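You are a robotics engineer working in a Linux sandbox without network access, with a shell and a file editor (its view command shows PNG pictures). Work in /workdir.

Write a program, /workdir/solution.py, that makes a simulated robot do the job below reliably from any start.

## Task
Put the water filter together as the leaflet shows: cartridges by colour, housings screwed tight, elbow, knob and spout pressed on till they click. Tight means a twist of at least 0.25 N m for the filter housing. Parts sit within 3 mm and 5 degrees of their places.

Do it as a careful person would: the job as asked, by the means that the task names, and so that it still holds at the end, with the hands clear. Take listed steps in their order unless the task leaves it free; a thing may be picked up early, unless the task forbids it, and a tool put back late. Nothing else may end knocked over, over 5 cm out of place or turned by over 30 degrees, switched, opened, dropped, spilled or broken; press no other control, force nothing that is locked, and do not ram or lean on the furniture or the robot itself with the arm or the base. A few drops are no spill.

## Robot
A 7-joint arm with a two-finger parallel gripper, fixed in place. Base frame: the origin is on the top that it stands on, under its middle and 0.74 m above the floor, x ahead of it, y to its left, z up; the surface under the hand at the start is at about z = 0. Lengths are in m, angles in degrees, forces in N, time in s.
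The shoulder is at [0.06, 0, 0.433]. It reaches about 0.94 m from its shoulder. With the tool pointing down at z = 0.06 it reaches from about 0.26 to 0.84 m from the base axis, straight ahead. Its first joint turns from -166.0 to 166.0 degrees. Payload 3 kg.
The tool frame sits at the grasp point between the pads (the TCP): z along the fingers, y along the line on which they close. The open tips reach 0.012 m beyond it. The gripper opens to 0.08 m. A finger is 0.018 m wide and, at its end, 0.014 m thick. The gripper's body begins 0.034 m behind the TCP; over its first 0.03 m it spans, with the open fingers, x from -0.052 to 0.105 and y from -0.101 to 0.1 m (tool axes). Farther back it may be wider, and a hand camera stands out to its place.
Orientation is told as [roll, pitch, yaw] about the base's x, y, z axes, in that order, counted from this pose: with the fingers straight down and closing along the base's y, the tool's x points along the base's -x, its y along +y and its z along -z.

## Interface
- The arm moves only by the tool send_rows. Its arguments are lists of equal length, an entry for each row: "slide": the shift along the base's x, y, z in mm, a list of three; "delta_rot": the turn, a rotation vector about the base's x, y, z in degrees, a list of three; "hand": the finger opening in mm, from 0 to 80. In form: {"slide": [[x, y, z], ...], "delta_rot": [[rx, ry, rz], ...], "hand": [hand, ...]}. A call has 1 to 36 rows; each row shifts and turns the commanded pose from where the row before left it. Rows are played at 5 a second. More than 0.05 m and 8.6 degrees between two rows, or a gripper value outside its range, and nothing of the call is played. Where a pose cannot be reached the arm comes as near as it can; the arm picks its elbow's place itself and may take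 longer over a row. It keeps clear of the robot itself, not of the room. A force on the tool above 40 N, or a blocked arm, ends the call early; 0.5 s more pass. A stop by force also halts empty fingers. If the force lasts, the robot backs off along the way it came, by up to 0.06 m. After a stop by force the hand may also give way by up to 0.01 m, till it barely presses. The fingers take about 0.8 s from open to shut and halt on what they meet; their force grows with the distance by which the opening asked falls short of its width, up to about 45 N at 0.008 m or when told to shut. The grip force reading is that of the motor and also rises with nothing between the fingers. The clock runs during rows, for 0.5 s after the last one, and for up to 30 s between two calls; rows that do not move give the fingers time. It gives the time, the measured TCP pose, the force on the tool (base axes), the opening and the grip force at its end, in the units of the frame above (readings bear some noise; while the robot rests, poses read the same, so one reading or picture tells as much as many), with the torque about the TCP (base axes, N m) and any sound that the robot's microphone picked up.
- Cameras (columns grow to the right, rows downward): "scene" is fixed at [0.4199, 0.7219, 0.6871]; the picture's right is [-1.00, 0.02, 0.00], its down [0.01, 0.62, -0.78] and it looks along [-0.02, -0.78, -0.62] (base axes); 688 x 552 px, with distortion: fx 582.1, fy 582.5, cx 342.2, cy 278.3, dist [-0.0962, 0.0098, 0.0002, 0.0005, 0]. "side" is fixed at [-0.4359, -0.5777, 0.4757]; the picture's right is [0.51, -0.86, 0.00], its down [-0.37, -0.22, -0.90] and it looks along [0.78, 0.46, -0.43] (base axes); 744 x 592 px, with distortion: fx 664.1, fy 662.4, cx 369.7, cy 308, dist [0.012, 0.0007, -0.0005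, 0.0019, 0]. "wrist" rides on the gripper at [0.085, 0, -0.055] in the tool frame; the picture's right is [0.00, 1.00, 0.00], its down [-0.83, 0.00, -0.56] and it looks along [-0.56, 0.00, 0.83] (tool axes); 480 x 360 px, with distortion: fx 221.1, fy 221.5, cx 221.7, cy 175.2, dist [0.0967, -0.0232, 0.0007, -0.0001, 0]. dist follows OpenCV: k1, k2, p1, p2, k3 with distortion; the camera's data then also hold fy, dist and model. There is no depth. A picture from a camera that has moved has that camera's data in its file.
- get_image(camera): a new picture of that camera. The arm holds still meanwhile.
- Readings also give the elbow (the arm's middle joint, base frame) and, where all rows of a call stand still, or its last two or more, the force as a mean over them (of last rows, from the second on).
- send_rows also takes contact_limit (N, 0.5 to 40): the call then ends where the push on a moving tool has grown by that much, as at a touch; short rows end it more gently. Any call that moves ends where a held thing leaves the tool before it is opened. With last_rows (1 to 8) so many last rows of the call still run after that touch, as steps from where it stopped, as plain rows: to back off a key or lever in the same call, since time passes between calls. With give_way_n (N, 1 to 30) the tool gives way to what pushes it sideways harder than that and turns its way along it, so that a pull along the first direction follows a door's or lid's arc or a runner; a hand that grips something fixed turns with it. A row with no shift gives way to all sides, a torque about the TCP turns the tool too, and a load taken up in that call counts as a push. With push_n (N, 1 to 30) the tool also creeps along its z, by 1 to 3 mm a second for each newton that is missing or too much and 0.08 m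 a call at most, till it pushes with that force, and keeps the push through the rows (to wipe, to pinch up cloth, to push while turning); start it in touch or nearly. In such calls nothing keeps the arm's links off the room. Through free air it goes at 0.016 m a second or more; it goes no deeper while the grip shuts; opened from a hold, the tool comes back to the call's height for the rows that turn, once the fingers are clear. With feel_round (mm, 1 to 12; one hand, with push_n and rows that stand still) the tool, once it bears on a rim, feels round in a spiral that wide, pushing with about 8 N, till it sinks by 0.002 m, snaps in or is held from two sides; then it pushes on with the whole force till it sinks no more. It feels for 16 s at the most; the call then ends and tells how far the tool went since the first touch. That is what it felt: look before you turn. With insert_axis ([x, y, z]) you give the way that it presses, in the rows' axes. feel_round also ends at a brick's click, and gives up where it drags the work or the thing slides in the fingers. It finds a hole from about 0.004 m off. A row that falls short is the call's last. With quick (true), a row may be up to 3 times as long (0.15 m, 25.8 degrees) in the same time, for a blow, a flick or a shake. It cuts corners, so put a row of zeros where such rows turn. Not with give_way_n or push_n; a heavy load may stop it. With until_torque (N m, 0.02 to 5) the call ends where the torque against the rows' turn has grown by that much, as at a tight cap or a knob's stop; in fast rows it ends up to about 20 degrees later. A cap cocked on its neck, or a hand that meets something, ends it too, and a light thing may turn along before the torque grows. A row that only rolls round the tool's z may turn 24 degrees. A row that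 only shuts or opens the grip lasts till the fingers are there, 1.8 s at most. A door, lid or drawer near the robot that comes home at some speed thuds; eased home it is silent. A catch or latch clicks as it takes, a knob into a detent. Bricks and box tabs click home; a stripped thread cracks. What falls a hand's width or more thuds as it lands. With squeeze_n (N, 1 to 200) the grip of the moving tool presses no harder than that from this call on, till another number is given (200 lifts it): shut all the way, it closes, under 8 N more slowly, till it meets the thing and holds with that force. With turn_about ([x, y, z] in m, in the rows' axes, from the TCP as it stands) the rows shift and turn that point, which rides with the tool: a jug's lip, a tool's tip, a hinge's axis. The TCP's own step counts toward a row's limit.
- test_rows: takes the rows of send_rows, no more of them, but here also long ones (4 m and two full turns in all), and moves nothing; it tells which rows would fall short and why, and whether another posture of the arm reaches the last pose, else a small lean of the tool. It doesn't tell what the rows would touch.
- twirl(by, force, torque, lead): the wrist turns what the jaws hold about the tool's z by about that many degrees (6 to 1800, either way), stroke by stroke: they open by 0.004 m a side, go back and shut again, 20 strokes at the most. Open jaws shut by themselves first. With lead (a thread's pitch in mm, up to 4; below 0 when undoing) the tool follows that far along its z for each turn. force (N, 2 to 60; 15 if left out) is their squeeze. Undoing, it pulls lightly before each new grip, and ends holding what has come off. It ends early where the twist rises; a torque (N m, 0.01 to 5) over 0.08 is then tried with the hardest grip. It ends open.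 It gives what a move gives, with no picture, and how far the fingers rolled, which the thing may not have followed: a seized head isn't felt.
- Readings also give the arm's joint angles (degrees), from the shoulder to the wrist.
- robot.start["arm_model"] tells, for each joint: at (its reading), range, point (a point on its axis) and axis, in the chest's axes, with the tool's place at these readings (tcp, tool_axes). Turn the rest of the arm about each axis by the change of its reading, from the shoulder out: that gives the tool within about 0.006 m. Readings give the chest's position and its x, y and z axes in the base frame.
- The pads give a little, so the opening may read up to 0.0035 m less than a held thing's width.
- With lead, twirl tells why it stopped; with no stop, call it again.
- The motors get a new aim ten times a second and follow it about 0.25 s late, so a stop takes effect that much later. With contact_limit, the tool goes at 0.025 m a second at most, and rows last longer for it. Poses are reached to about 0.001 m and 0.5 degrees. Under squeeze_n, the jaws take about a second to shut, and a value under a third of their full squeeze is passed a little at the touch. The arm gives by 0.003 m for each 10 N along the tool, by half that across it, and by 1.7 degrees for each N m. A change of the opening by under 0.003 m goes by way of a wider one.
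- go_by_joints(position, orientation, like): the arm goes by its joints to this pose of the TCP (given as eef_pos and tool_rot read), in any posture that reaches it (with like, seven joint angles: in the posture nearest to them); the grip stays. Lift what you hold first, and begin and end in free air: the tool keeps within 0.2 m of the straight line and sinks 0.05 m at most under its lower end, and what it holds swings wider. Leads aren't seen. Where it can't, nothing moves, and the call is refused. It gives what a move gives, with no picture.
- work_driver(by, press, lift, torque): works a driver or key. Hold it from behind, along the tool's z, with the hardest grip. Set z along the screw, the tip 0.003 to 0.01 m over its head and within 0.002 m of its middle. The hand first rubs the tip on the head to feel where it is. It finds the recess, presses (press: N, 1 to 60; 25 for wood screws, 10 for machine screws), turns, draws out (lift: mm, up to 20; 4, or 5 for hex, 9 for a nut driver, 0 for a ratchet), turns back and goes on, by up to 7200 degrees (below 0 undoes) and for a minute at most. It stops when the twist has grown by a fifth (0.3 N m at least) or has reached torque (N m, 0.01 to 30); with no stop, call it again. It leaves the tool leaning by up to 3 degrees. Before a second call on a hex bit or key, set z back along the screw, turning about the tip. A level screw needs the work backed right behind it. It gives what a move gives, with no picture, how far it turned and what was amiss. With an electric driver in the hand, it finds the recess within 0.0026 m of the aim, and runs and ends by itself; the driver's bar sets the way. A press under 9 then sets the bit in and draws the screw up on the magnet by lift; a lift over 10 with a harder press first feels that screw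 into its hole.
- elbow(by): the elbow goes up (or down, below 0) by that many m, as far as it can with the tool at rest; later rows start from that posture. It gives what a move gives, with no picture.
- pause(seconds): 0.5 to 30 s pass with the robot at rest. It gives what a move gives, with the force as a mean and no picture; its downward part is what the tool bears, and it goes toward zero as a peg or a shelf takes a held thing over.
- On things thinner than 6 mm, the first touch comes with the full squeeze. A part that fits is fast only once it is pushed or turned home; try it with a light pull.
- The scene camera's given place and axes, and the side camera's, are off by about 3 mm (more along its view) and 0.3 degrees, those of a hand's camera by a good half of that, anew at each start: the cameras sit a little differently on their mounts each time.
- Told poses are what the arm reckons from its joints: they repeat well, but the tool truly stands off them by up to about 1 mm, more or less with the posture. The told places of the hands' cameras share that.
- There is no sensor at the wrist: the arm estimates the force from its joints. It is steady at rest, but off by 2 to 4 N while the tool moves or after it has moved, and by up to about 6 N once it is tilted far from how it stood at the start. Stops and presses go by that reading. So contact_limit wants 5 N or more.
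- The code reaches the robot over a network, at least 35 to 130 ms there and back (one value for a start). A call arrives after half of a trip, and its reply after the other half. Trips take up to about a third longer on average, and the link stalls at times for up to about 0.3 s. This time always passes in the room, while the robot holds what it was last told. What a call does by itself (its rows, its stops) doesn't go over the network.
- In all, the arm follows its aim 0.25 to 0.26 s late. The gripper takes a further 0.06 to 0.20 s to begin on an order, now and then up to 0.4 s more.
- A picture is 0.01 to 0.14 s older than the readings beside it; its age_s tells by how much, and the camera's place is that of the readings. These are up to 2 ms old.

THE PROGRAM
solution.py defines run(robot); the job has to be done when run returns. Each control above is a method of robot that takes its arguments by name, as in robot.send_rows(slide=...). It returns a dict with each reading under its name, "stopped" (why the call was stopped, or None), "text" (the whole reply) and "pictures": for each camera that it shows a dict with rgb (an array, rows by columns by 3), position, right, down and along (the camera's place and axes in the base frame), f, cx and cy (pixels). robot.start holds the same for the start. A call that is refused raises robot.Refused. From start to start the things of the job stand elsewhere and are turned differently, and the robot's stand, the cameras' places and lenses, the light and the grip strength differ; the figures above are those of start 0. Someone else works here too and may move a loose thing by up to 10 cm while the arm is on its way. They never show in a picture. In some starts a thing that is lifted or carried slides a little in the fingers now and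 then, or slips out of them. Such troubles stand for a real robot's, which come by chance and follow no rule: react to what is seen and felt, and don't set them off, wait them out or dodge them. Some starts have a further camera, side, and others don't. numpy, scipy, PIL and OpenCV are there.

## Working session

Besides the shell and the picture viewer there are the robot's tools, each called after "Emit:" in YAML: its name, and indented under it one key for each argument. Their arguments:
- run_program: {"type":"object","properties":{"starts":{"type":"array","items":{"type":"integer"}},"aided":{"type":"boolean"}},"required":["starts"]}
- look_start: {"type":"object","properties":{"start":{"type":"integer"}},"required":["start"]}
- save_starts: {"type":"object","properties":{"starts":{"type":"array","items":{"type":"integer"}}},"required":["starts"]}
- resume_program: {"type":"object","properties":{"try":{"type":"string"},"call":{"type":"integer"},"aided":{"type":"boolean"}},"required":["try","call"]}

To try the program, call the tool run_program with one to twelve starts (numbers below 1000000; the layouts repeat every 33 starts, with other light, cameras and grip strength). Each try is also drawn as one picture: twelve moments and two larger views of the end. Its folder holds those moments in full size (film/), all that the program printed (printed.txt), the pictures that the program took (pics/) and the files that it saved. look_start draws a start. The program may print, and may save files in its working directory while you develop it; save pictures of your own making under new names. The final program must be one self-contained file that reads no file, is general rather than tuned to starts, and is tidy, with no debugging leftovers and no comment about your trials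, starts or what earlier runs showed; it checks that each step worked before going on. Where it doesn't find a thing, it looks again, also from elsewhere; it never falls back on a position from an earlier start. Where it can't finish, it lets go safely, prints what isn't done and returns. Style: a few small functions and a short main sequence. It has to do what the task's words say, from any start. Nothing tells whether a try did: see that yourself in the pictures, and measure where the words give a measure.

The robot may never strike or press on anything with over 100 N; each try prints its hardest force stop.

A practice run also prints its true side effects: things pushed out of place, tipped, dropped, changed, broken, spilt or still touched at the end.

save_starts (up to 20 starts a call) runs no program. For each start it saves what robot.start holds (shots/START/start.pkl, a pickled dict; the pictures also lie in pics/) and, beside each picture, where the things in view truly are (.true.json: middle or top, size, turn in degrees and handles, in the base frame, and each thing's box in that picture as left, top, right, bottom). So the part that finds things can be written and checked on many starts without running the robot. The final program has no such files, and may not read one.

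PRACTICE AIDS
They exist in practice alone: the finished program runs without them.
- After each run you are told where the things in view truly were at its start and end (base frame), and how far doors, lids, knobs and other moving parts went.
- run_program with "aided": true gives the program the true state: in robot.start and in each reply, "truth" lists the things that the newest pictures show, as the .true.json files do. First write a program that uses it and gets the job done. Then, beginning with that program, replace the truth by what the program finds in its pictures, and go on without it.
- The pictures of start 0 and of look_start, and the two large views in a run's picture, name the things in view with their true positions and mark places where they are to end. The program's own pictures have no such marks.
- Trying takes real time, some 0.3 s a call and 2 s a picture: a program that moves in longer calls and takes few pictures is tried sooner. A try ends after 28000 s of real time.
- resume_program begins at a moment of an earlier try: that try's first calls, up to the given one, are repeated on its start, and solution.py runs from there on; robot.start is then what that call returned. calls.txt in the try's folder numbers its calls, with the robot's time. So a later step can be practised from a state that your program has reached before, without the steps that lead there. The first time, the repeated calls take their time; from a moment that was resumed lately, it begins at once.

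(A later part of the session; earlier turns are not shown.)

```bash
cd /workdir && ls src dev && wc -l src/*.py && cat src/a_*.py src/b_*.py
```

```text
dev:
__pycache__
aid.py
aid2.py
b_survey.py
d1.py
ed.py
g1.py
g2.py
g3.py
g4.py
g5.py
g6.py
g7.py
g8.py
kin.py
kin2.py
l1.py
lay.py
lib.py
m1.pkl
m1.py
m2.py
m3.py
m4.py
meas.py
mk.py
mon.sh
mot.py
mounts.pkl
mv.py
p1.py
p2.py
prof.py
q1.py
q10.py
q2.py
q3.py
q4.py
q5.py
q6.py
q7.py
q8.py
q9.py
rec.py
sheet.py
show.py
sol.py
sum.sh
t.py
t1.py
t2.py
t3.py
tl.py
v1.py
vd.py
vv.py
x1.py
x2.py
x3.py
x4.py

src:
a_geometry.py
b_parts.py
c_vision.py
d_finding.py
e_reach.py
f_arm.py
g_cell.py
h_survey.py
i_handling.py
j_job.py
  198 src/a_geometry.py
  123 src/b_parts.py
  143 src/c_vision.py
  189 src/d_finding.py
  131 src/e_reach.py
   68 src/f_arm.py
   91 src/g_cell.py
  138 src/h_survey.py
  191 src/i_handling.py
  230 src/j_job.py
 1502 total
"""Puts the water filter together in the order of its leaflet.

Lengths are in mm and angles in degrees. A pose is a 4 x 4 matrix; most helpers
take whole stacks of them, so that many candidates are judged at once.
"""
from contextlib import suppress
from dataclasses import dataclass, field
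from itertools import product

import cv2
import numpy as np
from scipy import ndimage
from scipy.spatial import ConvexHull
from scipy.spatial.transform import Rotation

X, Y, Z = np.eye(3)
POINT = np.zeros((1, 4))    # a ball (x, y, z, radius) of no size


class Trouble(Exception):
    """A step did not go as it should."""


# ---------------------------------------------------------------- geometry

def shift(vector):
    pose = np.zeros(np.shape(vector)[:-1] + (4, 4)) + np.eye(4)
    pose[..., :3, 3] = vector
    return pose


def turn(axis, angle):
    angle = np.radians(angle)[..., None, None]
    cross = np.zeros((4, 4))
    cross[:3, :3] = np.cross(np.eye(3), axis)
    return np.eye(4) + np.sin(angle) * cross + (1 - np.cos(angle)) * (cross @ cross)


def twist(step):
    """The pose for a shift and a rotation vector, six numbers in all."""
    step = np.asarray(step, float)
    pose = shift(step[..., :3])
    pose[..., :3, :3] = Rotation.from_rotvec(step[..., 3:], degrees=True).as_matrix()
    return pose


def inverse(pose):
    back = shift(-np.einsum("...ji,...j->...i", pose[..., :3, :3], pose[..., :3, 3]))
    back[..., :3, :3] = np.swapaxes(pose[..., :3, :3], -1, -2)
    return back


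def apply(pose, points):
    return np.asarray(points, float) @ np.swapaxes(pose[..., :3, :3], -1, -2) + pose[..., None, :3, 3]


def place_of(pose, point=(0, 0, 0)):
    return pose[..., :3, :3] @ np.asarray(point, float) + pose[..., :3, 3]


def dot(first, second):
    return np.einsum("...i,...i->...", first, second)


def length(vector):
    return np.sqrt(dot(vector, vector))


def unit(vector):
    return vector / (length(vector)[..., None] + 1e-9)


def raised(pose, height):
    return shift(np.multiply.outer(height, Z)) @ pose


def withdrawn(tool, way):
    return tool @ shift(np.multiply.outer(way, -Z))


def lean(pose):
    return np.degrees(np.arccos(np.clip(pose[..., 2, 2], -1, 1)))


def heading(vector):
    return np.degrees(np.arctan2(vector[..., 1], vector[..., 0]))


def difference(first, second):
    """The shift and the rotation vector that lead from one pose to another."""
    rotation = Rotation.from_matrix(second[:3, :3] @ first[:3, :3].T)
    return np.r_[place_of(second) - place_of(first), rotation.as_rotvec(degrees=True)]


def grid(*axes):
    return np.stack(np.meshgrid(*axes, indexing="ij"), -1).reshape(-1, len(axes)).astype(float)


def span(reach, step):
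    return np.arange(-reach, reach + step / 2, step)


def circle(radius, angles):
    return radius * turn(Z, angles)[..., :3, 0]


DOWN = turn(Y, 180)


class Shape:
    """A solid of cylinders (radius, end, end) and boxes (corner, corner).

    Tubes are cylinders whose rims don't show, glass hides nothing, and lines
    only show.
    """

    def __init__(self, cylinders=(), tubes=(), glass=(), lines=(), boxes=()):
        solids = [*cylinders, *tubes, *glass]
        self.radius = np.array([r for r, _, _ in solids], float)
        self.start = np.array([a for _, a, _ in solids], float).reshape(-1, 3)
        along = np.array([b for _, _, b in solids], float).reshape(-1, 3) - self.start
        self.axis, self.size = unit(along), length(along)
        self.opaque = (np.arange(len(solids)) < len(solids) - len(glass)) & (self.size > 1)
        self.boxes = np.array(boxes, float).reshape(-1, 2, 3)
        corners = np.vstack([self.start, self.start + along, *self.boxes])
        self.middle = (corners.min(0) + corners.max(0)) / 2
        self.bound = length(corners - self.middle).max() + self.radius.max(initial=0)
        edges = [e for solid in [*solids, *lines] for e in self._sides(*solid)]
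        edges += [e for cylinder in cylinders for e in self._rims(*cylinder)]
        self.edges = [np.array(column, float) for column in zip(*edges)]
        self.balls = np.array([(*(start + axis * along), radius)
                               for start, axis, size, radius in zip(self.start, self.axis, self.size, self.radius)
                               for along in np.arange(min(radius, size) / 2, size, max(radius, 8)) if size > 1]).reshape(-1, 4)
        self.balls[:, 2] = self.balls[:, 2:].max(1)

    @property
    def rims(self):
        return np.vstack([self.start, *(self.outline(1e4 * eye)[0] for eye in (X, Y))])

    @staticmethod
    def _sides(radius, start, end):
        along = np.subtract(end, start)
        count = min(round(length(along) / 3.5), 14)
        return [(start + along * (k + .5) / count, unit(along), side)
                for k in range(count) for side in {radius, -radius}]

    @staticmethod
    def _rims(radius, start, end):
        axis = unit(np.subtract(end, start))
        frame = Rotation.align_vectors([axis], [Z])[0].as_matrix()
        spokes = circle(1, np.linspace(0, 360, 12 + int(radius), endpoint=False)) @ frame.T
        ends = (start, end) if length(np.subtract(end, start)) > 1 else (end,)
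        return [(centre + radius * spoke, np.cross(axis, spoke), 0) for centre in ends for spoke in spokes]

    def distance(self, points):
        """How far the points are outside the solid; below 0 inside."""
        axial = points @ self.axis.T - (self.start * self.axis).sum(1)
        square = length(points)[..., None] ** 2 - 2 * points @ self.start.T + length(self.start) ** 2
        rounds = np.stack([np.sqrt(np.abs(square - axial ** 2)) - self.radius,
                           np.abs(axial - self.size / 2) - self.size / 2], -1)
        blocks = np.maximum(self.boxes[:, 0] - points[..., None, :], points[..., None, :] - self.boxes[:, 1])
        return np.minimum(*[(length(np.maximum(over, 0)) + np.minimum(over.max(-1), 0)).min(-1, initial=1e3)
                            for over in (rounds, blocks)])

    def hides(self, points, eye):
        """Whether something opaque stands between each point and the eye."""
        hidden = np.zeros(points.shape[:-1], bool)
        sight = eye - points
        for low, high in self.boxes[(self.boxes[:, 1] - self.boxes[:, 0]).min(1) > 10]:
            ends = [np.moveaxis((corner - points) / (sight + 1e-9), -1, 0).copy() for corner in (low + 2, high - 2)]
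            hidden |= np.minimum(*ends).max(0, initial=0) < np.maximum(*ends).min(0, initial=1)
        for k in np.flatnonzero(self.opaque):
            offset, axis = points - self.start[k], self.axis[k]
            axial, climb = offset @ axis, sight @ axis + 1e-9
            ends = (.4 - axial) / climb, (self.size[k] - .4 - axial) / climb
            first, last = np.maximum(np.minimum(*ends), 0), np.minimum(np.maximum(*ends), 1)
            offset, drift = offset - axial[..., None] * axis, sight - climb[..., None] * axis
            nearest = np.clip(-dot(offset, drift) / (dot(drift, drift) + 1e-9), first, last)
            hidden |= (first < last) & (length(offset + nearest[..., None] * drift) < self.radius[k] - .4)
        return hidden

    def outline(self, eye, every=1):
        """Points of the edges as seen from the eye, their tangents, and which of them show."""
        centres, tangents, radii = (column[::every] for column in self.edges)
        points = centres + radii[:, None] * unit(np.cross(tangents, eye - centres))
        return points, tangents, ~self.hides(points, eye)


def post(radius, low, high, x=0, y=0):
    return radius, (x, y, low), (x, y, high)


def disc(radius, height, x=0, y=0):
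    return post(radius, height, height + .1, x, y)


def bent(radius, points):
    return [(radius, a, b) for a, b in zip(points, points[1:])]


# ------------------------------------------------------------------- parts

# Colours as logarithms of red, green and blue, counted from the table's.
WHITE, BLACK = (.1, .1, .1), (-1.15, -1.15, -1.1)
BLUE, YELLOW, ORANGE = (-1.07, -.72, -.2), (-.1, -.27, -1.22), (.1, -.25, -.65)
SPINS, PITCHES = np.arange(0, 360, 10), span(70, 5)
BOSSES = (-86, 0, 86)
SEAL_RADIUS = 26.25
UPRIGHT = 0, 0


@dataclass(eq=False)
class Kind:
    """What is known of a sort of thing. Its frame stands on its foot."""
    name: str
    shape: Shape
    colour: tuple = None
    patch: tuple = (0, 0)       # radius and height of a circle inside its colour
    ring: tuple = None          # radius and height of the rim it is spotted by
    tumbles: tuple = ()         # (roll, tip) of the ways it may lie on its side
    grips: list = field(default_factory=list)
    blot: tuple = None          # colour, radius and place of a spot that stands out more than its body
    halo: Shape = None          # a shell round a shiny thing, where there should be no edges
    floors: tuple = (0, 8)      # heights that it may rest on, the usual one first
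    round: bool = True
    count: int = 1
    depth: float = 0            # how far it slides into its seat
    drop: float = 0             # how far above its seat it is let go
    slack: float = 8            # how much wider the fingers open to let go
    clicks: bool = False

    @property
    def tall(self):
        return self.shape.middle[2] > 40


@dataclass(eq=False)
class Thing:
    kind: Kind
    pose: np.ndarray
    likeness: float = 0

    @property
    def shape(self):
        return self.kind.shape

    @property
    def middle(self):
        return place_of(self.pose, self.shape.middle)


def grips(width, point, spins=None, pitches=PITCHES, aside=0, above=False, handicap=0):
    """Sets of tool poses that hold a part alike, each with the width that it reads and its handicap.

    The pads' middle is at the point, or with above their lowest corner.
    """
    found = []
    for spin, pitch in product([SPINS] if spins is None else np.reshape(spins, (-1, 1)), pitches):
        rise = above * 9.3 * (np.cos(np.radians(pitch)) + abs(np.sin(np.radians(pitch))))
        found.append((shift(point) @ turn(Z, spin) @ shift((0, aside, rise)) @ withdrawn(turn(Y, 180 + pitch), 3), width, handicap))
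    return found


def cartridge(name, colour):
    return Kind(name + " cartridge", Shape([post(20, 0, 96), disc(6.8, 96), disc(6.8, -.1)]), colour, (14, 88), (20, 96),
                [(0, 90)], grips(39.5, (0, 0, 78)), depth=16)


BASE = Kind("base", Shape(
    [solid for x in BOSSES for solid in (post(22.7, 32, 47.2, x, 14), post(6.3, 47.2, 62.6, x, 14), disc(6.2, 32, x - 30.6, -38))]
    + [post(12, 32, 53.5, -150, 12), disc(6.5, 53.5, -150, 12), post(12, 32, 53.2, 150, 20), disc(6.5, 53.2, 150, 20),
       post(12.9, 32, 36, 150, -34), post(3.8, 36, 47.4, 150, -34)], boxes=[((-175, -58, 0), (175, 58, 33))]),
    ring=(22.7, 47.2), round=False,
    grips=[grip for spin in range(0, 360, 15)
           for grip in grips(45.6, (0, 14, 34.7), spin, span(40, 10), above=True, handicap=15 * abs(np.sin(np.radians(spin))))])
MAT = Kind("mat", Shape(
    [solid for x, y, top in ((72.4, -90, 20.4), (72.4, 0, 20.4), (72.4, 90, 20.4), (128.4, -90, 27))
     for solid in (post(10.2, 8, top, x, y), disc(6.6, top, x, y))] + [post(10.2, 8, 32, 128.1, 105.2)],
    lines=bent(0, [(-41.3, -134.6, 8), (158.3, -134.6, 8), (158.3, 134.6, 8), (-41.3, 134.6, 8), (-41.3, -134.6, 8)]),
    boxes=[((-41.3, -134.6, 0), (158.3, 134.6, 8))]
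    + [((-33, y + rail - 7.5, 8), (33, y + rail + 7.5, 16)) for y in (-90, 0, 90) for rail in (-21, 21)]), round=False)
SEAL = Kind("seal", Shape(glass=bent(2.25, circle(SEAL_RADIUS, np.arange(0, 361, 15)) + 2.25 * Z)), BLACK, (SEAL_RADIUS, 2),
            (28.5, 2.25), floors=(16, 8, 0), count=3, drop=19.5, slack=4.5,
            grips=[grip for side in (1, -1) for low, handicap in ((-3, 0), (.5, 25))
                   for grip in grips(4.6, (0, 0, low), None, span(55, 5), side * SEAL_RADIUS, above=True, handicap=handicap)])
CARTRIDGES = cartridge("white", WHITE), cartridge("black", BLACK), cartridge("orange", ORANGE)
STOPPER = Kind("stopper", Shape([post(6.6, 0, 10.8), post(15.9, 10.8, 13.3), post(7, 13.3, 24)]), BLUE, (9, 13), None,
               [(0, 48)], grips(13.4, (0, 0, 14.5), above=True), count=3, depth=10)
HOUSING = Kind("housing", Shape([disc(28.7, 20), disc(23.3, 20), disc(24.7, 127)], tubes=[post(29, 0, 20)], glass=[post(25.7, 20, 127)]),
               WHITE, (27, 20), (23.3, 20), [(0, 91.5)], grips(51.6, (0, 0, 110)), count=3, depth=116)
SCREEN = Kind("screen", Shape([post(10.6, 16.6, 19.4), post(6.4, 19.4, 28.2), disc(2.8, 28.2)], tubes=[post(5.1, 0, 16.6)]), YELLOW, (4, 21), None,
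              [(0, 71), (0, 114)], grips(12, (0, 0, 20), above=True), depth=16)
ELBOW = Kind("elbow", Shape([post(16, 0, 35.3), (7.2, (16, 0, 28.3), (29.6, 0, 28.3)), (7.4, (29.6, 0, 28.3), (33.8, 0, 28.3))]),
             WHITE, (9, 18), (16, 35.3), [(75, 90), (-75, 90)],
             grips(49.3, (9, 0, 27), (90, -90)) + grips(31.6, (0, 0, 24), [s + d for s in (0, 180) for d in (-30, -15, 0, 15, 30)])
             + [grip for spin, side in ((105, 1), (-105, 1), (75, -1), (-75, -1))
                for grip in grips(31.6, (0, 0, 11), spin, side * np.arange(50, 91, 5), handicap=30)],
             blot=(BLUE, 1, (32, 0, 28)), round=False, depth=21, clicks=True)
KNOB = Kind("knob", Shape([post(13.4, 0, 19.8)]), BLUE, (7, 11), None, [(0, 90)], grips(27, (0, 0, 4), above=True), depth=12, clicks=True)
ARCH = [(37 - 37 * np.cos(angle), 0, 132.5 + 37 * np.sin(angle)) for angle in np.linspace(0, np.pi, 13)]
SPOUT = Kind("spout", Shape([post(9.3, 19, 42)], tubes=[post(5, 0, 19), *bent(4.7, [(0, 0, 42), *ARCH, (74, 0, 122)])]),
             halo=Shape(glass=bent(7.7, [(0, 0, 50), *ARCH, (74, 0, 122)])),
             grips=grips(9.3, (1, 0, 142), 0, span(50, 5)) + grips(9.3, (1, 0, 142), 180, span(50, 5), handicap=8),
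             round=False, depth=18, clicks=True)
LEAFLET = Kind("leaflet", Shape(lines=bent(0, [(0, -210, 200), (0, -210, 0), (0, 210, 0), (0, 210, 200)]),
                                boxes=[((0, -212, -20), (130, 212, 302))]))
WALL = Kind("wall", Shape(lines=bent(0, [(x, 0, 0) for x in span(600, 200)]), boxes=[((-2000, 0, -50), (2000, 300, 2000))]))
STAND = Kind("stand", Shape([post(110, 0, 70), post(35, 100, 1200, -160, 170)], boxes=[((-210, -133, 62), (159, 228, 109))]))
COLUMN = Kind("robot", Shape([post(92, 100, 300, 60), post(145, 300, 520, 60)], boxes=[((-95, -95, 100), (60, 95, 240))]))
PARTS = SPOUT, SEAL, *CARTRIDGES[::-1], HOUSING, STOPPER, KNOB, SCREEN, ELBOW

# The leaflet's steps, each with the pose of its part on the base.
STEPS = [*((SEAL, shift((x, 14, 32))) for x in BOSSES),
         *((kind, shift((x, 14, 48))) for kind, x in zip(CARTRIDGES, BOSSES)),
         *((STOPPER, shift((x, 14, 133.5))) for x in BOSSES),
         *((HOUSING, shift((x, 14, 44))) for x in BOSSES),
         (SCREEN, shift((-150, 12, 37.5))),
         (ELBOW, shift((-150, 12, 45)) @ turn(Z, 90)),
         (KNOB, shift((150, -34, 35.5))),
         (SPOUT, shift((150, 20, 36)) @ turn(Z, -90))]
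SPOUT_HOLDER = 128.1, 105.2, 13.5
```

```bash
cd /workdir && cat src/c_*.py src/d_*.py
```

```text
# ------------------------------------------------------------------ seeing

FINGER_CORNERS = np.array([(x, y, z) for x in (-11, 11) for y, z in ((-1, 13.5), (16, 13.5), (31, -15), (31, -50), (3, -50))])


class View:
    """A picture of the wrist camera with its geometry."""

    def __init__(self, picture, tool, opening, mount):
        self.told = shift(np.array(picture["position"]) * 1000)
        axes = np.transpose([picture[name] for name in ("right", "down", "along")])
        self.told[:3, :3] = Rotation.from_matrix(axes).as_matrix()
        self.mount, self.tool = mount, tool
        self.focal = np.array([picture["f"], picture.get("fy", picture["f"])])
        self.centre = np.array([picture["cx"], picture["cy"]])
        self.lens = np.array(picture.get("dist", np.zeros(5)))
        self.rgb = cv2.GaussianBlur(picture["rgb"].astype(np.float32), (0, 0), .7)
        tone = np.log(self.rgb + 6)
        self.tone = tone - np.median(tone[tone.sum(2) >= np.median(tone.sum(2))], 0)
        self.open = np.zeros(self.rgb.shape[:2], np.float32)
        self.open[4:-18, 4:-4] = 1
        for side in (1, -1):
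            corners = self.project(apply(tool, (FINGER_CORNERS + Y * opening / 2) * (1, side, 1)))
            cv2.fillConvexPoly(self.open, cv2.convexHull(corners.astype(np.int32)), 0)
        self.grain = grain_of(self.tone) * self.open[..., None]

    @property
    def pose(self):
        return self.told @ self.mount

    def project(self, points):
        local = apply(inverse(self.pose), points)
        flat = np.clip(local[..., :2] / np.maximum(local[..., 2:], 1), -1.5, 1.5)
        k1, k2, p1, p2, k3 = self.lens
        r2 = np.minimum(length(flat)[..., None] ** 2, 2.5)
        return self.centre + self.focal * (flat * (1 + r2 * (k1 + r2 * (k2 + r2 * k3))) + r2 * (p2, p1)
                                           + 2 * flat * (flat @ (p2, p1))[..., None])

    def rays(self, pixels):
        matrix = np.array([[self.focal[0], 0, self.centre[0]], [0, self.focal[1], self.centre[1]], Z])
        flat = cv2.undistortPoints(pixels.reshape(-1, 1, 2), matrix, self.lens).reshape(-1, 2)
        return unit(np.c_[flat, np.ones(len(flat))] @ self.pose[:3, :3].T)

    def sees(self, points, others=()):
        """The pixels of the points, and which of them are in sight."""
        pixels = self.project(points)
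        shows = sample(self.open, pixels) > .99
        shows[shows] = ~hidden(np.asarray(points)[shows], place_of(self.pose), others)
        return pixels, shows

    def outline(self, shape, poses, others=(), every=1):
        """For a shape in some poses: its edge points, their pixels and normals, and which show."""
        local, tangents, shows = shape.outline(apply(inverse(poses), [place_of(self.pose)]), every)
        pixels, clear = self.sees(apply(poses, local), others)
        along = unit(self.project(apply(poses, local + .1 * tangents)) - pixels)
        return local, pixels, along[..., ::-1] * (1, -1), shows & clear


def hidden(points, eyes, things):
    """Whether any of the things stands between each point and its eye."""
    covered, eyes = np.zeros(len(points), bool), np.broadcast_to(eyes, points.shape)
    if things:
        middles, sight = np.array([thing.middle for thing in things]), unit(points - eyes)
        aside = dot(middles, middles)[:, None] - 2 * middles @ eyes.T + dot(eyes, eyes) - (middles @ sight.T - dot(eyes, sight)) ** 2
        for thing, near in zip(things, aside < np.array([[thing.shape.bound ** 2] for thing in things])):
            if near.any():
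                back = inverse(thing.pose)
                covered[near] |= thing.shape.hides(apply(back, points[near]), apply(back, eyes[near]))
    return covered


def sample(image, pixels):
    rows = pixels.astype(np.float32).reshape(len(pixels), -1, 2)
    return cv2.remap(image, rows, None, cv2.INTER_LINEAR).reshape(pixels.shape[:-1] + image.shape[2:])


def grain_of(tone):
    """The direction of the edge at each pixel as a doubled angle, of length near 1 where it is clear."""
    gx, gy = (cv2.Sobel(tone, -1, *order, scale=1 / 8) for order in ((1, 0), (0, 1)))
    xx, yy, xy = dot(gx, gx), dot(gy, gy), dot(gx, gy)
    return np.dstack([xx - yy, 2 * xy]) / (xx + yy + .07 ** 2)[..., None]


def doubled(normals):
    return np.stack([normals[..., 0] ** 2 - normals[..., 1] ** 2, 2 * normals[..., 0] * normals[..., 1]], -1)


def match(shape, poses, views, others=()):
    """How well the shape's edges agree with the pictures in each pose: 0 for chance, 1 for a full match."""
    if len(poses) > 500:
        return np.concatenate([match(shape, some, views, others) for some in np.array_split(poses, len(poses) // 500 + 1)])
    every = 1 + 2 * (len(shape.edges[0]) // 120) if len(poses) > 100 else 1
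    agreement, count = np.zeros(len(poses)), 12
    for view in views:
        _, pixels, normals, shows = view.outline(shape, poses, others, every)
        agreement += (dot(sample(view.grain, pixels), doubled(normals)) * shows).sum(-1)
        count += shows.sum(-1)
    return agreement / count


def nearest_edges(view, pixels, normals, reach):
    """How far along its normal the picture's edge lies from each pixel, and how clear that edge is."""
    steps = span(reach + .75, .25)
    profile = sample(view.rgb, pixels[:, None] + steps[:, None] * normals[:, None])
    slope = length(profile[:, 4:] - profile[:, :-4])
    steps, rows = steps[2:-2], np.arange(len(pixels))
    peaks = (slope[:, 1:-1] > slope[:, :-2]) & (slope[:, 1:-1] >= slope[:, 2:])
    k = (slope[:, 1:-1] * peaks / (1 + (steps[1:-1] / reach) ** 2)).argmax(1) + 1
    before, top, after = slope[rows, k - 1], slope[rows, k], slope[rows, k + 1]
    offsets = steps[k] + np.clip((after - before) / (2 * top - before - after + 1e-6), -1, 1) / 8
    agreement = dot(sample(view.grain, pixels + offsets[:, None] * normals), doubled(normals))
    return offsets, np.maximum(agreement, 0) * peaks.any(1)


def refine(shape, pose, views, spread, axes=None, others=(), mount_spread=None):
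    """Fits a pose to the pictures' edges, and with mount_spread the camera's mount as well.

    The spread tells how far the pose may be off along and about the axes, which
    are the base frame's at the shape's middle if none are given.
    """
    axes = shift(place_of(pose, shape.middle)) if axes is None else axes
    spread = np.r_[spread, np.zeros(6) if mount_spread is None else mount_spread]
    mount, fit = views[0].mount.copy(), np.zeros(12)
    for reach in (4, 3, 2.5, 2, 1.5, 1.5):
        trials = (fit + np.vstack([np.zeros(12), np.eye(12) * .01])) * spread
        poses = axes @ twist(trials[:, :6]) @ inverse(axes) @ pose
        rows = [np.zeros((0, 14))]
        for view in views:
            local, pixels, normals, shows = view.outline(shape, poses[0], others)
            if shows.any():
                seen = view.pose @ inverse(view.told @ mount @ twist(trials[:, 6:])) @ poses
                slopes = dot(view.project(apply(seen[1:], local)) - pixels, normals).T / .01
                rows.append(np.c_[(slopes[shows], *nearest_edges(view, pixels[shows], normals[shows], reach))])
        slopes, offsets, clarity = np.split(np.vstack(rows), [12, 13], 1)
        step = np.zeros(12)
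        for scale in (reach / 2, reach / 3, reach / 4):
            weighted = slopes.T * (clarity / (1 + ((offsets - slopes @ step[:, None]) / scale) ** 2)).T
            step = np.linalg.solve(weighted @ slopes + np.eye(12), weighted @ offsets[:, 0] - fit)
        fit += step
        views[0].mount[:] = mount @ twist((fit * spread)[6:])
    return axes @ twist((fit * spread)[:6]) @ inverse(axes) @ pose


# ----------------------------------------------------------------- finding

def facing(views, point, others=(), count=4):
    """The nearest of the views that have the point in sight."""
    seeing = [view for view in views if view.sees([point], others)[1][0]]
    return sorted(seeing, key=lambda view: length(place_of(view.pose) - point))[:count]


def off_colour(tone, colour):
    miss = tone - colour
    shade = miss @ np.full((3, 1), 1 / 3)
    return length(.3 * shade + (miss - shade) / (.45 + length(colour - np.mean(colour))))


def hue_of(colour):
    return unit(np.subtract(colour, np.mean(colour) * (colour not in (WHITE, BLACK))))


def mean_seen(measure, points, views, others):
    """For each row of points, the mean of a measure of their tone in the views that show them."""
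    total, count = 0, 1e-3
    for view in views:
        pixels, shows = view.sees(points, others)
        total += (measure(sample(view.tone, pixels)) * shows).sum(-1)
        count += shows.sum(-1)
    return total / count


def likeness(kind, poses, views, others=()):
    """The match of the edges, less what the colour is off and less stray edges close by."""
    score = match(kind.shape, poses, views, others)
    if kind.halo:
        score -= .7 * match(kind.halo, poses, views, others)
    if kind.colour:
        points = apply(poses, circle(kind.patch[0], range(0, 360, 60)) + kind.patch[1] * Z)
        score -= mean_seen(lambda tone: np.clip(off_colour(tone, kind.colour) - .3, 0, .5), points, views, others)
    if kind.blot:
        colour, _, spot = kind.blot
        score += mean_seen(lambda tone: np.clip(tone @ hue_of(colour), 0, .25) - .1, apply(poses, [spot]), views, others)
    return score


def ring_cue(radius):
    offsets = grid(*[span(2 * round(radius / 2) + 4, 2)] * 2)
    weights = np.exp(-((length(offsets) - radius) / 1.8) ** 2)
    kernel = (doubled(unit(offsets)) * weights[:, None] / weights.sum()).reshape(round(len(offsets) ** .5), -1, 2)

    def cue(tone, shows):
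        grain = grain_of(tone) * shows[..., None]
        return sum(cv2.filter2D(grain[..., k], -1, kernel[..., k].T) for k in (0, 1))
    return cue


def blob_cue(colour, radius):
    def cue(tone, shows):
        tint = tone @ hue_of(colour)
        ground = cv2.morphologyEx(np.where(shows, tint, 9), cv2.MORPH_OPEN, np.ones((radius + 7, radius + 7)))
        return cv2.GaussianBlur(np.maximum(tint - ground, 0) * shows, (0, 0), 1 + radius / 6)
    return cue


def sites(cue, views, region, level, count, others=()):
    """The places in the region (middle, reach), at that level, where the cue is strongest."""
    middle, reach = region
    axis = span(reach, 8)
    points = (grid(axis, axis, [level]) + middle * (1, 1, 0)).reshape(len(axis), -1, 3)
    total, seen = np.zeros((2, 4 * len(axis), 4 * len(axis)))
    for view in views:
        pixels, shows = view.sees(points, others)
        weights = shows * np.maximum(1 - length(points - place_of(view.pose)) / 900, 0)
        for window in ndimage.find_objects(np.ceil(weights).astype(int)):
            fine = tuple(slice(4 * part.start, 4 * part.stop) for part in window)
            fine_pixels, fine_weights = (cv2.resize(image[window], None, fx=4, fy=4) for image in (pixels, weights))
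            total[fine] += cue(sample(view.tone, fine_pixels), fine_weights > 0) * fine_weights
            seen[fine] += fine_weights
    strength = total / (seen + .25)
    peaks = (strength == ndimage.maximum_filter(strength, 13)) & (strength > .03)
    places = np.c_[points[0, 0, :2] + 2 * np.argwhere(peaks) - 3, np.zeros(peaks.sum())]
    strength = strength[peaks] * (gaps(shift(places + 20 * Z), POINT, others)[:, 0] > 5)
    return places[[k for k in np.argsort(-strength)[:count] if strength[k] > .25 * strength.max()]]


def climb(kind, poses, views, spread, others=()):
    """The thing that fits the pictures best near any of these poses."""
    dice = np.random.default_rng(0)
    for scale in (1, .6, .35, 0):
        best = poses[np.argsort(-likeness(kind, poses, views))[:10]]
        axes = shift(place_of(best, kind.shape.middle * Z))
        steps = twist(dice.normal(0, scale, (20 * len(best), 6)) * spread).reshape(20, -1, 4, 4)
        poses = np.concatenate([best, *(axes @ steps @ inverse(axes) @ best)])
    pose = refine(kind.shape, best[likeness(kind, best, views, others).argmax()], views, spread, others=others)
    return Thing(kind, pose, likeness(kind, pose[None], views, others)[0])


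def best_of(things):
    return max(things, key=lambda thing: thing.likeness, default=None)


def rests(kind, tumbles, spot):
    """The poses in which a part may stand or lie on the table or the mat, with that spot of it near the origin."""
    poses = np.concatenate([turn(Z, SPINS if tip or not kind.round else [0]) @ turn(Y, tip) @ turn(Z, roll) for roll, tip in tumbles])
    poses = poses @ shift(-np.array(spot))
    poses = raised(poses, -apply(poses, kind.shape.rims)[..., 2].min(1))
    offsets = span(4 * round(kind.shape.bound / 28), 4)
    return (shift(grid(offsets, offsets, kind.floors))[:, None] @ poses).reshape(-1, 4, 4)


def settle(kind, poses, views, others=()):
    """As climb, for a part that most likely rests squarely but may lean on something."""
    square = climb(kind, poses, views, (2.5, 2.5, 0, 0, 0, 5), others)
    if square.likeness > .15:
        leaning = climb(kind, square.pose[None], views, (2, 2, 3, 10, 10, 5), others)
        if leaning.likeness > square.likeness + .06:
            return leaning
    return square


def sightings(kind, views, region, others, fallen=False):
    """Things of this kind that the views may show in the region."""
    searches = []
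    if kind.ring:
        radius, height = kind.ring
        searches += [(ring_cue(radius), floor + height, rests(kind, [UPRIGHT], Z)) for floor in kind.floors[:3 if fallen else 1]]
    if kind.tumbles and (fallen or not kind.tall):
        colour, radius, spot = kind.blot or (kind.colour, min(kind.patch[0] + 7, 21), kind.patch[1] * Z)
        searches += [(blob_cue(colour, radius), 20, rests(kind, [UPRIGHT, *kind.tumbles], spot))]
    leads = []
    for cue, level, poses in searches:
        for site in sites(cue, views, region, level, 16, others):
            if seeing := facing(views, site + 25 * Z, others):
                scores = likeness(kind, shift(site) @ poses, seeing[:3])
                leads.append((scores.max(), shift(site) @ poses[np.argsort(-scores)[:60]], seeing))
    leads = sorted(leads, key=lambda lead: -lead[0])[:kind.count + 3]
    return [settle(kind, poses, seeing, others) for _, poses, seeing in leads]


def turned_about(kind, places, offsets, views):
    """A large thing that has one of the offsets at one of the places."""
    poses = (turn(Z, np.arange(0, 360, 3))[:, None] @ shift(-np.array(offsets))).reshape(-1, 4, 4)
    return best_of(climb(kind, shift(place * (1, 1, 0)) @ poses, seeing, (2, 2, 0, 0, 0, 1))
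                   for place in places if (seeing := facing(views, place)))


def landmarks(views):
    """Points in space that one view and the next both show."""
    sift, found, points = cv2.SIFT_create(contrastThreshold=.02), [], []
    for view in views:
        keys, looks = sift.detectAndCompute(view.rgb.mean(2).astype(np.uint8), view.open.astype(np.uint8))
        if keys:
            found.append((place_of(view.pose), view.rays(np.array([key.pt for key in keys])), looks))
    for (eye, rays, looks), (next_eye, next_rays, next_looks) in zip(found, found[1:]):
        for pair in cv2.BFMatcher(crossCheck=True).match(looks, next_looks):
            ray, next_ray = rays[pair.queryIdx], next_rays[pair.trainIdx]
            normal = np.cross(ray, next_ray)
            way = np.cross(next_eye - eye, next_ray) @ normal / (normal @ normal + 1e-9)
            if way > 0 and abs(unit(normal) @ (next_eye - eye)) < 3:
                points.append(eye + way * ray)
    return np.reshape(points, (-1, 3))


def find_leaflet(views):
    """The plane, leaning back by 30 degrees, that holds most of the landmarks above the table."""
    points = landmarks(views)
    points = points[(points[:, 2] > 20) & (points[:, 2] < 300)]
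    if len(points) < 20:
        return None
    frames = turn(Z, np.arange(360)) @ turn(Y, 30)
    local = apply(inverse(frames), points)
    counts = np.array([(np.abs(depths[::5, None] - depths) < 4).sum(1) for depths in local[..., 0]])
    frame, anchor = np.unravel_index(counts.argmax(), counts.shape)
    members = np.abs(local[frame, :, 0] - local[frame, 5 * anchor, 0]) < 4
    middle = place_of(frames[frame], np.median(local[frame, members], 0))
    foot = middle - frames[frame, :3, 2] * middle[2] / frames[frame, 2, 2]
    return climb(LEAFLET, shift(foot) @ frames[frame] @ shift(np.outer(span(90, 2), Y)), views, (1.5, 1.5, 0, 0, 0, .5))


def find_wall(views, mat, others):
    """The wall rises behind the table's far edge, which runs along the mat."""
    poses = mat.pose @ shift(np.outer(np.arange(300, 700, 2), Y))
    scores = match(WALL.shape, poses, views, others)
    return Thing(WALL, poses[np.argmax(scores > .5 * scores.max())], scores.max())


def find_spout(views, mat, others):
    poses = mat.pose @ shift(SPOUT_HOLDER) @ turn(Z, np.arange(0, 360, 2)) @ turn(Y, 2)
    seeing = [view for view in views if view.sees(apply(poses[0], [(0, 0, 40), (0, 0, 150)]))[1].any()]
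    return [climb(SPOUT, poses, seeing, (1, 1, .5, .7, .7, 2), others)] if seeing else []
```

```bash
cd /workdir && cat src/e_*.py src/f_*.py src/g_*.py
```

```text
# ---------------------------------------------------------------- reaching

SHOULDER, UPPER_ARM, FOREARM, WRIST = np.array([(60, 0, 433), (82.5, 0, 316), (-82.5, 0, 384), (88, 0, -207)])
LOWEST, HIGHEST = np.array([(-164, -99, -164, 32, -164, -33, -209), (164, 99, 164, 174, 164, 179, 119)])
CAMERA = shift((85, 0, -55)) @ turn(Y, -34)
BLOCKED = 100       # costs from here on mean that it can't be done

# Balls (x, y, z, radius) that fill a finger, the rest of the hand and the forearm.
FINGER_BALLS = np.array([(x, y, 12.3, 0) for x in (-9, 9) for y in (0, 13)]
                        + [(-2, 7, 4.5, 7), (2, 7, 4.5, 7), (0, 9.5, -8, 9), (0, 16, -23, 10)])
HAND_BALLS = np.array([(0, y, -56, 23) for y in span(82, 20.5)] + [(0, y, -92, 33) for y in span(70, 28)]
                      + [(x, y, z, 14) for x in (80, 95) for y in (-5, 5) for z in (-58, -76)]
                      + [(50, 0, -72, 18), (-42, 0, -57, 16), (-42, 0, -75, 16), (-62, 0, -127, 30), (0, 0, -148, 54), (0, 0, -205, 60)])
ARM_BALLS = np.array([(0, 0, 0, 80), (-82, 0, 100, 70), (-82, 0, 200, 75), (-82, 0, 300, 85), (-82, 0, 384, 85)])


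def finger_balls(opening):
    return np.vstack([(FINGER_BALLS + (0, opening / 2, 0, 0)) * (1, side, 1, 1) for side in (1, -1)])


def forearm_and_tool(joints):
    q = np.moveaxis(joints, -1, 0)
    forearm = shift(SHOULDER) @ turn(Z, q[0]) @ turn(Y, q[1]) @ turn(Z, q[2]) @ shift(UPPER_ARM) @ turn(Y, q[3])
    wrist = forearm @ shift(FOREARM) @ turn(Z, q[4]) @ turn(Y, q[5] - 180)
    return forearm, wrist @ shift(WRIST) @ turn(Z, -q[6]) @ turn(Y, 180)


def joints_for(tool, roll):
    """The joint angles that reach a pose with the last joint at roll; nan where there are none."""
    wrist = tool @ turn(Y, 180) @ turn(Z, roll) @ shift(-WRIST)
    way = -place_of(inverse(wrist), SHOULDER)
    upper, fore = length(UPPER_ARM), length(FOREARM)
    with np.errstate(invalid="ignore"):
        bend = np.degrees(np.arccos((length(way) ** 2 - upper ** 2 - fore ** 2) / (2 * upper * fore))
                          + np.arcsin(UPPER_ARM[0] / upper) - np.arcsin(FOREARM[0] / fore))
        bent_way = place_of(turn(Y, -bend), UPPER_ARM) + FOREARM
        nod = np.degrees(np.arctan2(-way[..., 0], way[..., 2]) - np.arccos(bent_way[..., 2] / length(way[..., ::2])))
    swing = heading((turn(Y, nod)[..., :3, :3] @ way[..., None])[..., 0] * bent_way[..., :1] * (1, -1, 1))
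    shoulder = wrist @ turn(Y, -nod) @ turn(Z, -swing) @ turn(Y, -bend)
    side = np.where(shoulder[..., 2, :1] > 0, -1, 1)
    return np.stack(np.broadcast_arrays(heading(side * shoulder[..., :3, 2]), side[..., 0] * lean(shoulder),
                                        heading(side * shoulder[..., 2, :2] * (-1, 1)), bend, swing, (nod + 270) % 360 - 90, roll), -1)


def postures(tools):
    """For each row of tool poses: the least strain with which the arm passes them, and its joint angles."""
    joints = joints_for(tools[:, None], np.arange(LOWEST[6] + 4, HIGHEST[6], 6.)[:, None])
    margin = np.minimum(joints - LOWEST, HIGHEST - joints)
    strain = (np.where(margin > 1.5, 3 * np.exp(-np.abs(margin) / 5), BLOCKED).sum(-1)
              + np.nan_to_num((joints[..., 2] / 60) ** 2 + (joints[..., 4] / 70) ** 2)).max(-1)
    return strain.min(1), joints[np.arange(len(tools)), strain.argmin(1)]


def gaps(poses, balls, things, floor=0):
    """How far each of the balls, carried in each of the poses, stays from the table and the things."""
    centres = apply(poses, balls[:, :3])
    radii = np.broadcast_to(balls[:, 3], centres.shape[:-1])
    gap = centres[..., 2] - radii - floor
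    for thing in things:
        near = length(centres - thing.middle) < thing.shape.bound + radii + 40
        gap[near] = np.minimum(gap[near], thing.shape.distance(apply(inverse(thing.pose), centres[near])) - radii[near])
    return gap


def crowding(poses, balls, things, least, comfort, floor=0):
    gap = gaps(poses, balls, things, floor).min(-1, initial=1e3)
    return np.where(gap < least, BLOCKED + least - gap, 4 * np.exp((least - np.maximum(gap, least)) / comfort))


def arm_crowding(joints, things):
    return crowding(forearm_and_tool(joints)[0], ARM_BALLS, [thing for thing in things if thing.kind is not COLUMN], 2, 14)


def way_in(tools):
    """The open hand comes and goes along its fingers."""
    return withdrawn(tools[..., None, :, :], [0, 12, 30, 55, 85])


def way_out(tools, rise):
    """With a part, the hand first rises and then backs away."""
    return withdrawn(raised(tools[..., None, :, :], [rise / 2, rise, rise, rise]), [0, 0, 35, 70])


def effort(tools, opening, things, rise=0, load=np.zeros((0, 4)), held=np.eye(4)):
    """The cost of working at each tool pose, and the joint angles where the way in and the way out end.

    The load is the balls of a part, and held its pose in the hand.
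    """
    cost, ends = np.full(len(tools), 1. * BLOCKED), np.zeros((len(tools), 2, 7))
    come, leave = way_in(tools), way_out(tools, rise)
    crowd = (crowding(come, finger_balls(opening), things, .3, 2).max(1)
             + crowding(np.concatenate([come, leave], 1), HAND_BALLS, things, 3, 8).max(1))
    free = crowd < BLOCKED
    if free.any():
        crowd += crowding(leave[:, 2:] @ held[..., None, :, :], load, things, 2, 5).max(1)
        strain, joints = postures(np.stack([come[:, -1], leave[:, -1], tools], 1)[free])
        cost[free] = crowd[free] + strain + arm_crowding(np.nan_to_num(joints), things).max(1) + ((180 - lean(tools[free])) / 45) ** 2
        ends[free] = joints[:, :2]
    return cost, ends


def heights_over(joints):
    """Postures above this one, with the tool turned alike, and last the folded arm."""
    lifts = np.array([(0, -a, 0, -b, 0, a + b, 0) for a in (0, 10, 22, 40) for b in (0, 14, 32)])
    folded = heading(place_of(forearm_and_tool(joints)[1]) - SHOULDER), -25, 0, 135, 0, 70, joints[6]
    return np.vstack([joints + lifts[1:], folded])


def leg_costs(starts, ends, balls, things):
    """The cost of going straight by the joints from each start to each end."""
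    change = ends - starts[:, None]
    size = np.abs(change * (1, 1, 1, 1, .6, .6, .3)).max(-1)
    shares = np.linspace(0, 1, 2 + int(size.max() / 3))[1:]
    joints = starts[:, None, None] + change[:, :, None] * shares[:, None]
    crowd = crowding(forearm_and_tool(joints)[1], balls, things, 2, 14) + arm_crowding(joints, things)
    return (size > 0) * (.3 + size / 60 + 3 * crowd.max(-1) + crowd.mean(-1) * size / 8)


def route(start, goal, balls, things):
    """The postures to pass on the way to the goal; where the plain ways are barred, others are tried at random."""
    dice = np.random.default_rng(0)
    for spread in (0, 5, 10, 10, 20, 20):
        ups, downs = (np.vstack([end, np.clip(dice.normal(heights_over(end), spread), LOWEST + 8, HIGHEST - 8)]) for end in (start, goal))
        cost = (leg_costs(start[None], ups, balls, things).T + leg_costs(ups, downs, balls, things)
                + leg_costs(downs, goal[None], balls, things).T)
        up, down = np.unravel_index(cost.argmin(), cost.shape)
        if cost[up, down] < 3 * BLOCKED:
            return [ups[up]] * bool(up) + [downs[down]] * bool(down) + [goal]
    raise Trouble("there is no free way for the arm")


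# ------------------------------------------------------------------ moving

class Arm:
    """The robot's controls in mm, with its latest readings."""

    def __init__(self, robot):
        self.robot, self.opening, self.mount, self.clicks = robot, 80, np.eye(4), 0
        self.read(robot.start)

    def read(self, reply):
        self.tool = shift(np.array(reply["eef_pos"]) * 1000)
        self.tool[:3, :3] = Rotation.from_euler("xyz", reply["tool_rot"], degrees=True).as_matrix() * (-1, 1, -1)
        self.joints, self.width = np.array(reply["joint angles"]), reply["gripper_width"] * 1000
        self.push, self.stopped, self.text = reply["contact_force"][2], reply["stopped"], reply["text"]
        self.clicks += "snap" in self.text

    def call(self, control, **arguments):
        try:
            self.read(getattr(self.robot, control)(**arguments))
        except self.robot.Refused as refusal:
            raise Trouble(f"{control} was refused: {refusal}") from None

    def as_rows(self, steps):
        steps = np.array(steps, float)
        return dict(slide=steps[:, :3].tolist(), delta_rot=steps[:, 3:].tolist(), hand=[float(self.opening)] * len(steps))

    def grip(self, opening):
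        if opening != self.opening:
            self.opening = opening
            self.nudge((0, 0, 0))

    def nudge(self, vector):
        self.call("send_rows", **self.as_rows([(*vector, 0, 0, 0)]))

    def slide(self, goal, pace=20, **limits):
        """Goes straight to the goal, by the pace in each row."""
        way = difference(self.tool, goal)
        count = int(np.clip(np.ceil(max(length(way[:3]) / pace, length(way[3:]) / 6)), 1, 36))
        self.call("send_rows", **self.as_rows([way / count] * count), **limits)

    def glide(self, goal, pace=20):
        """As slide, where nothing should be in the way."""
        for _ in range(2):
            self.slide(goal, pace)
            if self.stopped:
                raise Trouble(f"the hand was stopped: {self.stopped}")
            if length(place_of(self.tool - goal)) < 3.5:
                return
        raise Trouble("the hand fell short")

    def can_pass(self, poses):
        steps = [difference(a, b) for a, b in zip([self.tool, *poses], poses)]
        return "every row is in reach" in self.robot.test_rows(**self.as_rows(steps))["text"]

    def hop(self, goal):
        """Goes straight by the joints, in stages short enough for the robot to accept."""
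        count = int(np.ceil((np.abs(goal - self.joints) * (1, 1, 1, 1, 1, 1, .3)).max() / 45 - .02))
        for joints in np.linspace(self.joints, goal, count + 1)[1:]:
            tool = forearm_and_tool(joints)[1]
            angles = Rotation.from_matrix(tool[:3, :3] * (-1, 1, -1)).as_euler("xyz", degrees=True)
            self.call("go_by_joints", position=(place_of(tool) / 1000).tolist(), orientation=angles.tolist(), like=joints.tolist())
            if self.stopped:
                raise Trouble(f"the arm was stopped: {self.stopped}")

    def view(self):
        return View(self.robot.get_image(camera="wrist")["pictures"]["wrist"], self.tool, self.width, self.mount)


class Cell:
    """What stands where, and the arm's moves and looks among it."""

    def __init__(self, robot):
        self.arm = Arm(robot)
        self.room = [Thing(STAND, np.eye(4)), Thing(COLUMN, np.eye(4))]
        self.base = self.mat = self.held = None     # the held thing's pose is told in the tool's frame
        self.loose, self.fitted = [], []            # the fitted things' poses are told in the base's frame
        self.focus = None                           # the thing being worked on, where it last stood
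        self.surveyed, self.fence = False, None    # the fence's lines enclose all that was found
        self.tried, self.balked = [], []            # tool poses of this attempt at a step, and of its failed attempts

    def things(self, *but):
        fitted = [Thing(thing.kind, self.base.pose @ thing.pose) for thing in self.fitted]
        return [thing for thing in (*self.room, self.mat, self.base, *self.loose, *fitted) if thing and thing not in but]

    def is_on_base(self, thing):
        x, y, z = place_of(inverse(self.base.pose), thing.middle)
        return abs(x) < 180 and abs(y) < 63 and z > 30

    def misses(self, kind):
        return sum(thing.kind is kind for thing in (*self.fitted, *self.loose, self.held) if thing) < kind.count

    def take(self, thing):
        self.held = Thing(thing.kind, inverse(self.arm.tool) @ thing.pose)
        if thing is self.base:
            self.base = None
        else:
            self.loose.remove(thing)

    def leave(self):
        thing, self.held = Thing(self.held.kind, self.arm.tool @ self.held.pose), None
        if thing.kind is BASE:
            self.base = thing
        else:
            self.loose.append(thing)
        self.focus = thing
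        return thing

    def load(self):
        """The balls of the held thing in the tool's frame."""
        if not self.held:
            return np.zeros((0, 4))
        return np.c_[apply(self.held.pose, self.held.shape.balls[:, :3]), self.held.shape.balls[:, 3]]

    def hand(self):
        """The balls of the hand, of all that its fingers may sweep, and of its load."""
        openings = [self.arm.width] if self.held else np.linspace(0, self.arm.width, 3)
        return np.vstack([*map(finger_balls, openings), HAND_BALLS, self.load()])

    def reluctance(self, tools):
        """A cost for each tool pose that is like one which has failed before."""
        return sum(20 * (np.abs((tools - balked) * (1, 1, 1, .003)).max((1, 2)) < .3) for balked in self.balked)

    def travel(self, goal):
        try:
            for joints in route(self.arm.joints, goal, self.hand(), self.things()):
                self.arm.hop(joints)
        except Trouble:
            self.balked.append(forearm_and_tool(goal)[1])
            raise

    def look_at(self, point, distance, earlier=()):
        """A view of the point from about that far, from another side than the earlier views."""
        if not self.held:
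            self.arm.grip(80)
        yaw, slant, far = grid(np.arange(0, 360, 20), (-10, 12, 25, 38, 52), np.array([1, 1.3, 1.7, 2.2]) * distance).T
        cameras = shift(point) @ turn(Z, yaw) @ withdrawn(turn(Y, 180 - slant), far)
        tools, eyes = cameras @ inverse(CAMERA), place_of(cameras)
        things, unknown = self.things(), 180 * any(kind.tall and self.misses(kind) for kind in PARTS)
        cost, joints = postures(tools[:, None])
        joints = np.nan_to_num(joints[:, 0])
        cost += crowding(tools, self.hand(), things, 20, 15) + crowding(tools, self.hand(), [], 10, 5, unknown) + arm_crowding(joints, things)
        cost += np.abs(joints - self.arm.joints).max(1) / 70 + 6 * far / distance + ((slant - 30) / 20) ** 2 + self.reluctance(tools)
        blockers = [thing for thing in things if thing.shape.distance(apply(inverse(thing.pose), [point]))[0] > 3]
        for spot in point + circle(12, (0, 120, 240)) + 5 * Z:
            cost += 4 * hidden(np.tile(spot, (len(eyes), 1)), eyes, blockers)
        for view in earlier:
            cost += 8 * np.exp(-(length(unit(eyes - point) - unit(place_of(view.pose) - point)) / .45) ** 2)
        if cost.min() > BLOCKED:
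            raise Trouble("there is no place to look from")
        self.travel(joints[cost.argmin()])
        return self.arm.view()

    def inspect(self, points, distance=210):
        views = []
        for point in points:
            views.append(self.look_at(point, distance, views))
        return views
```

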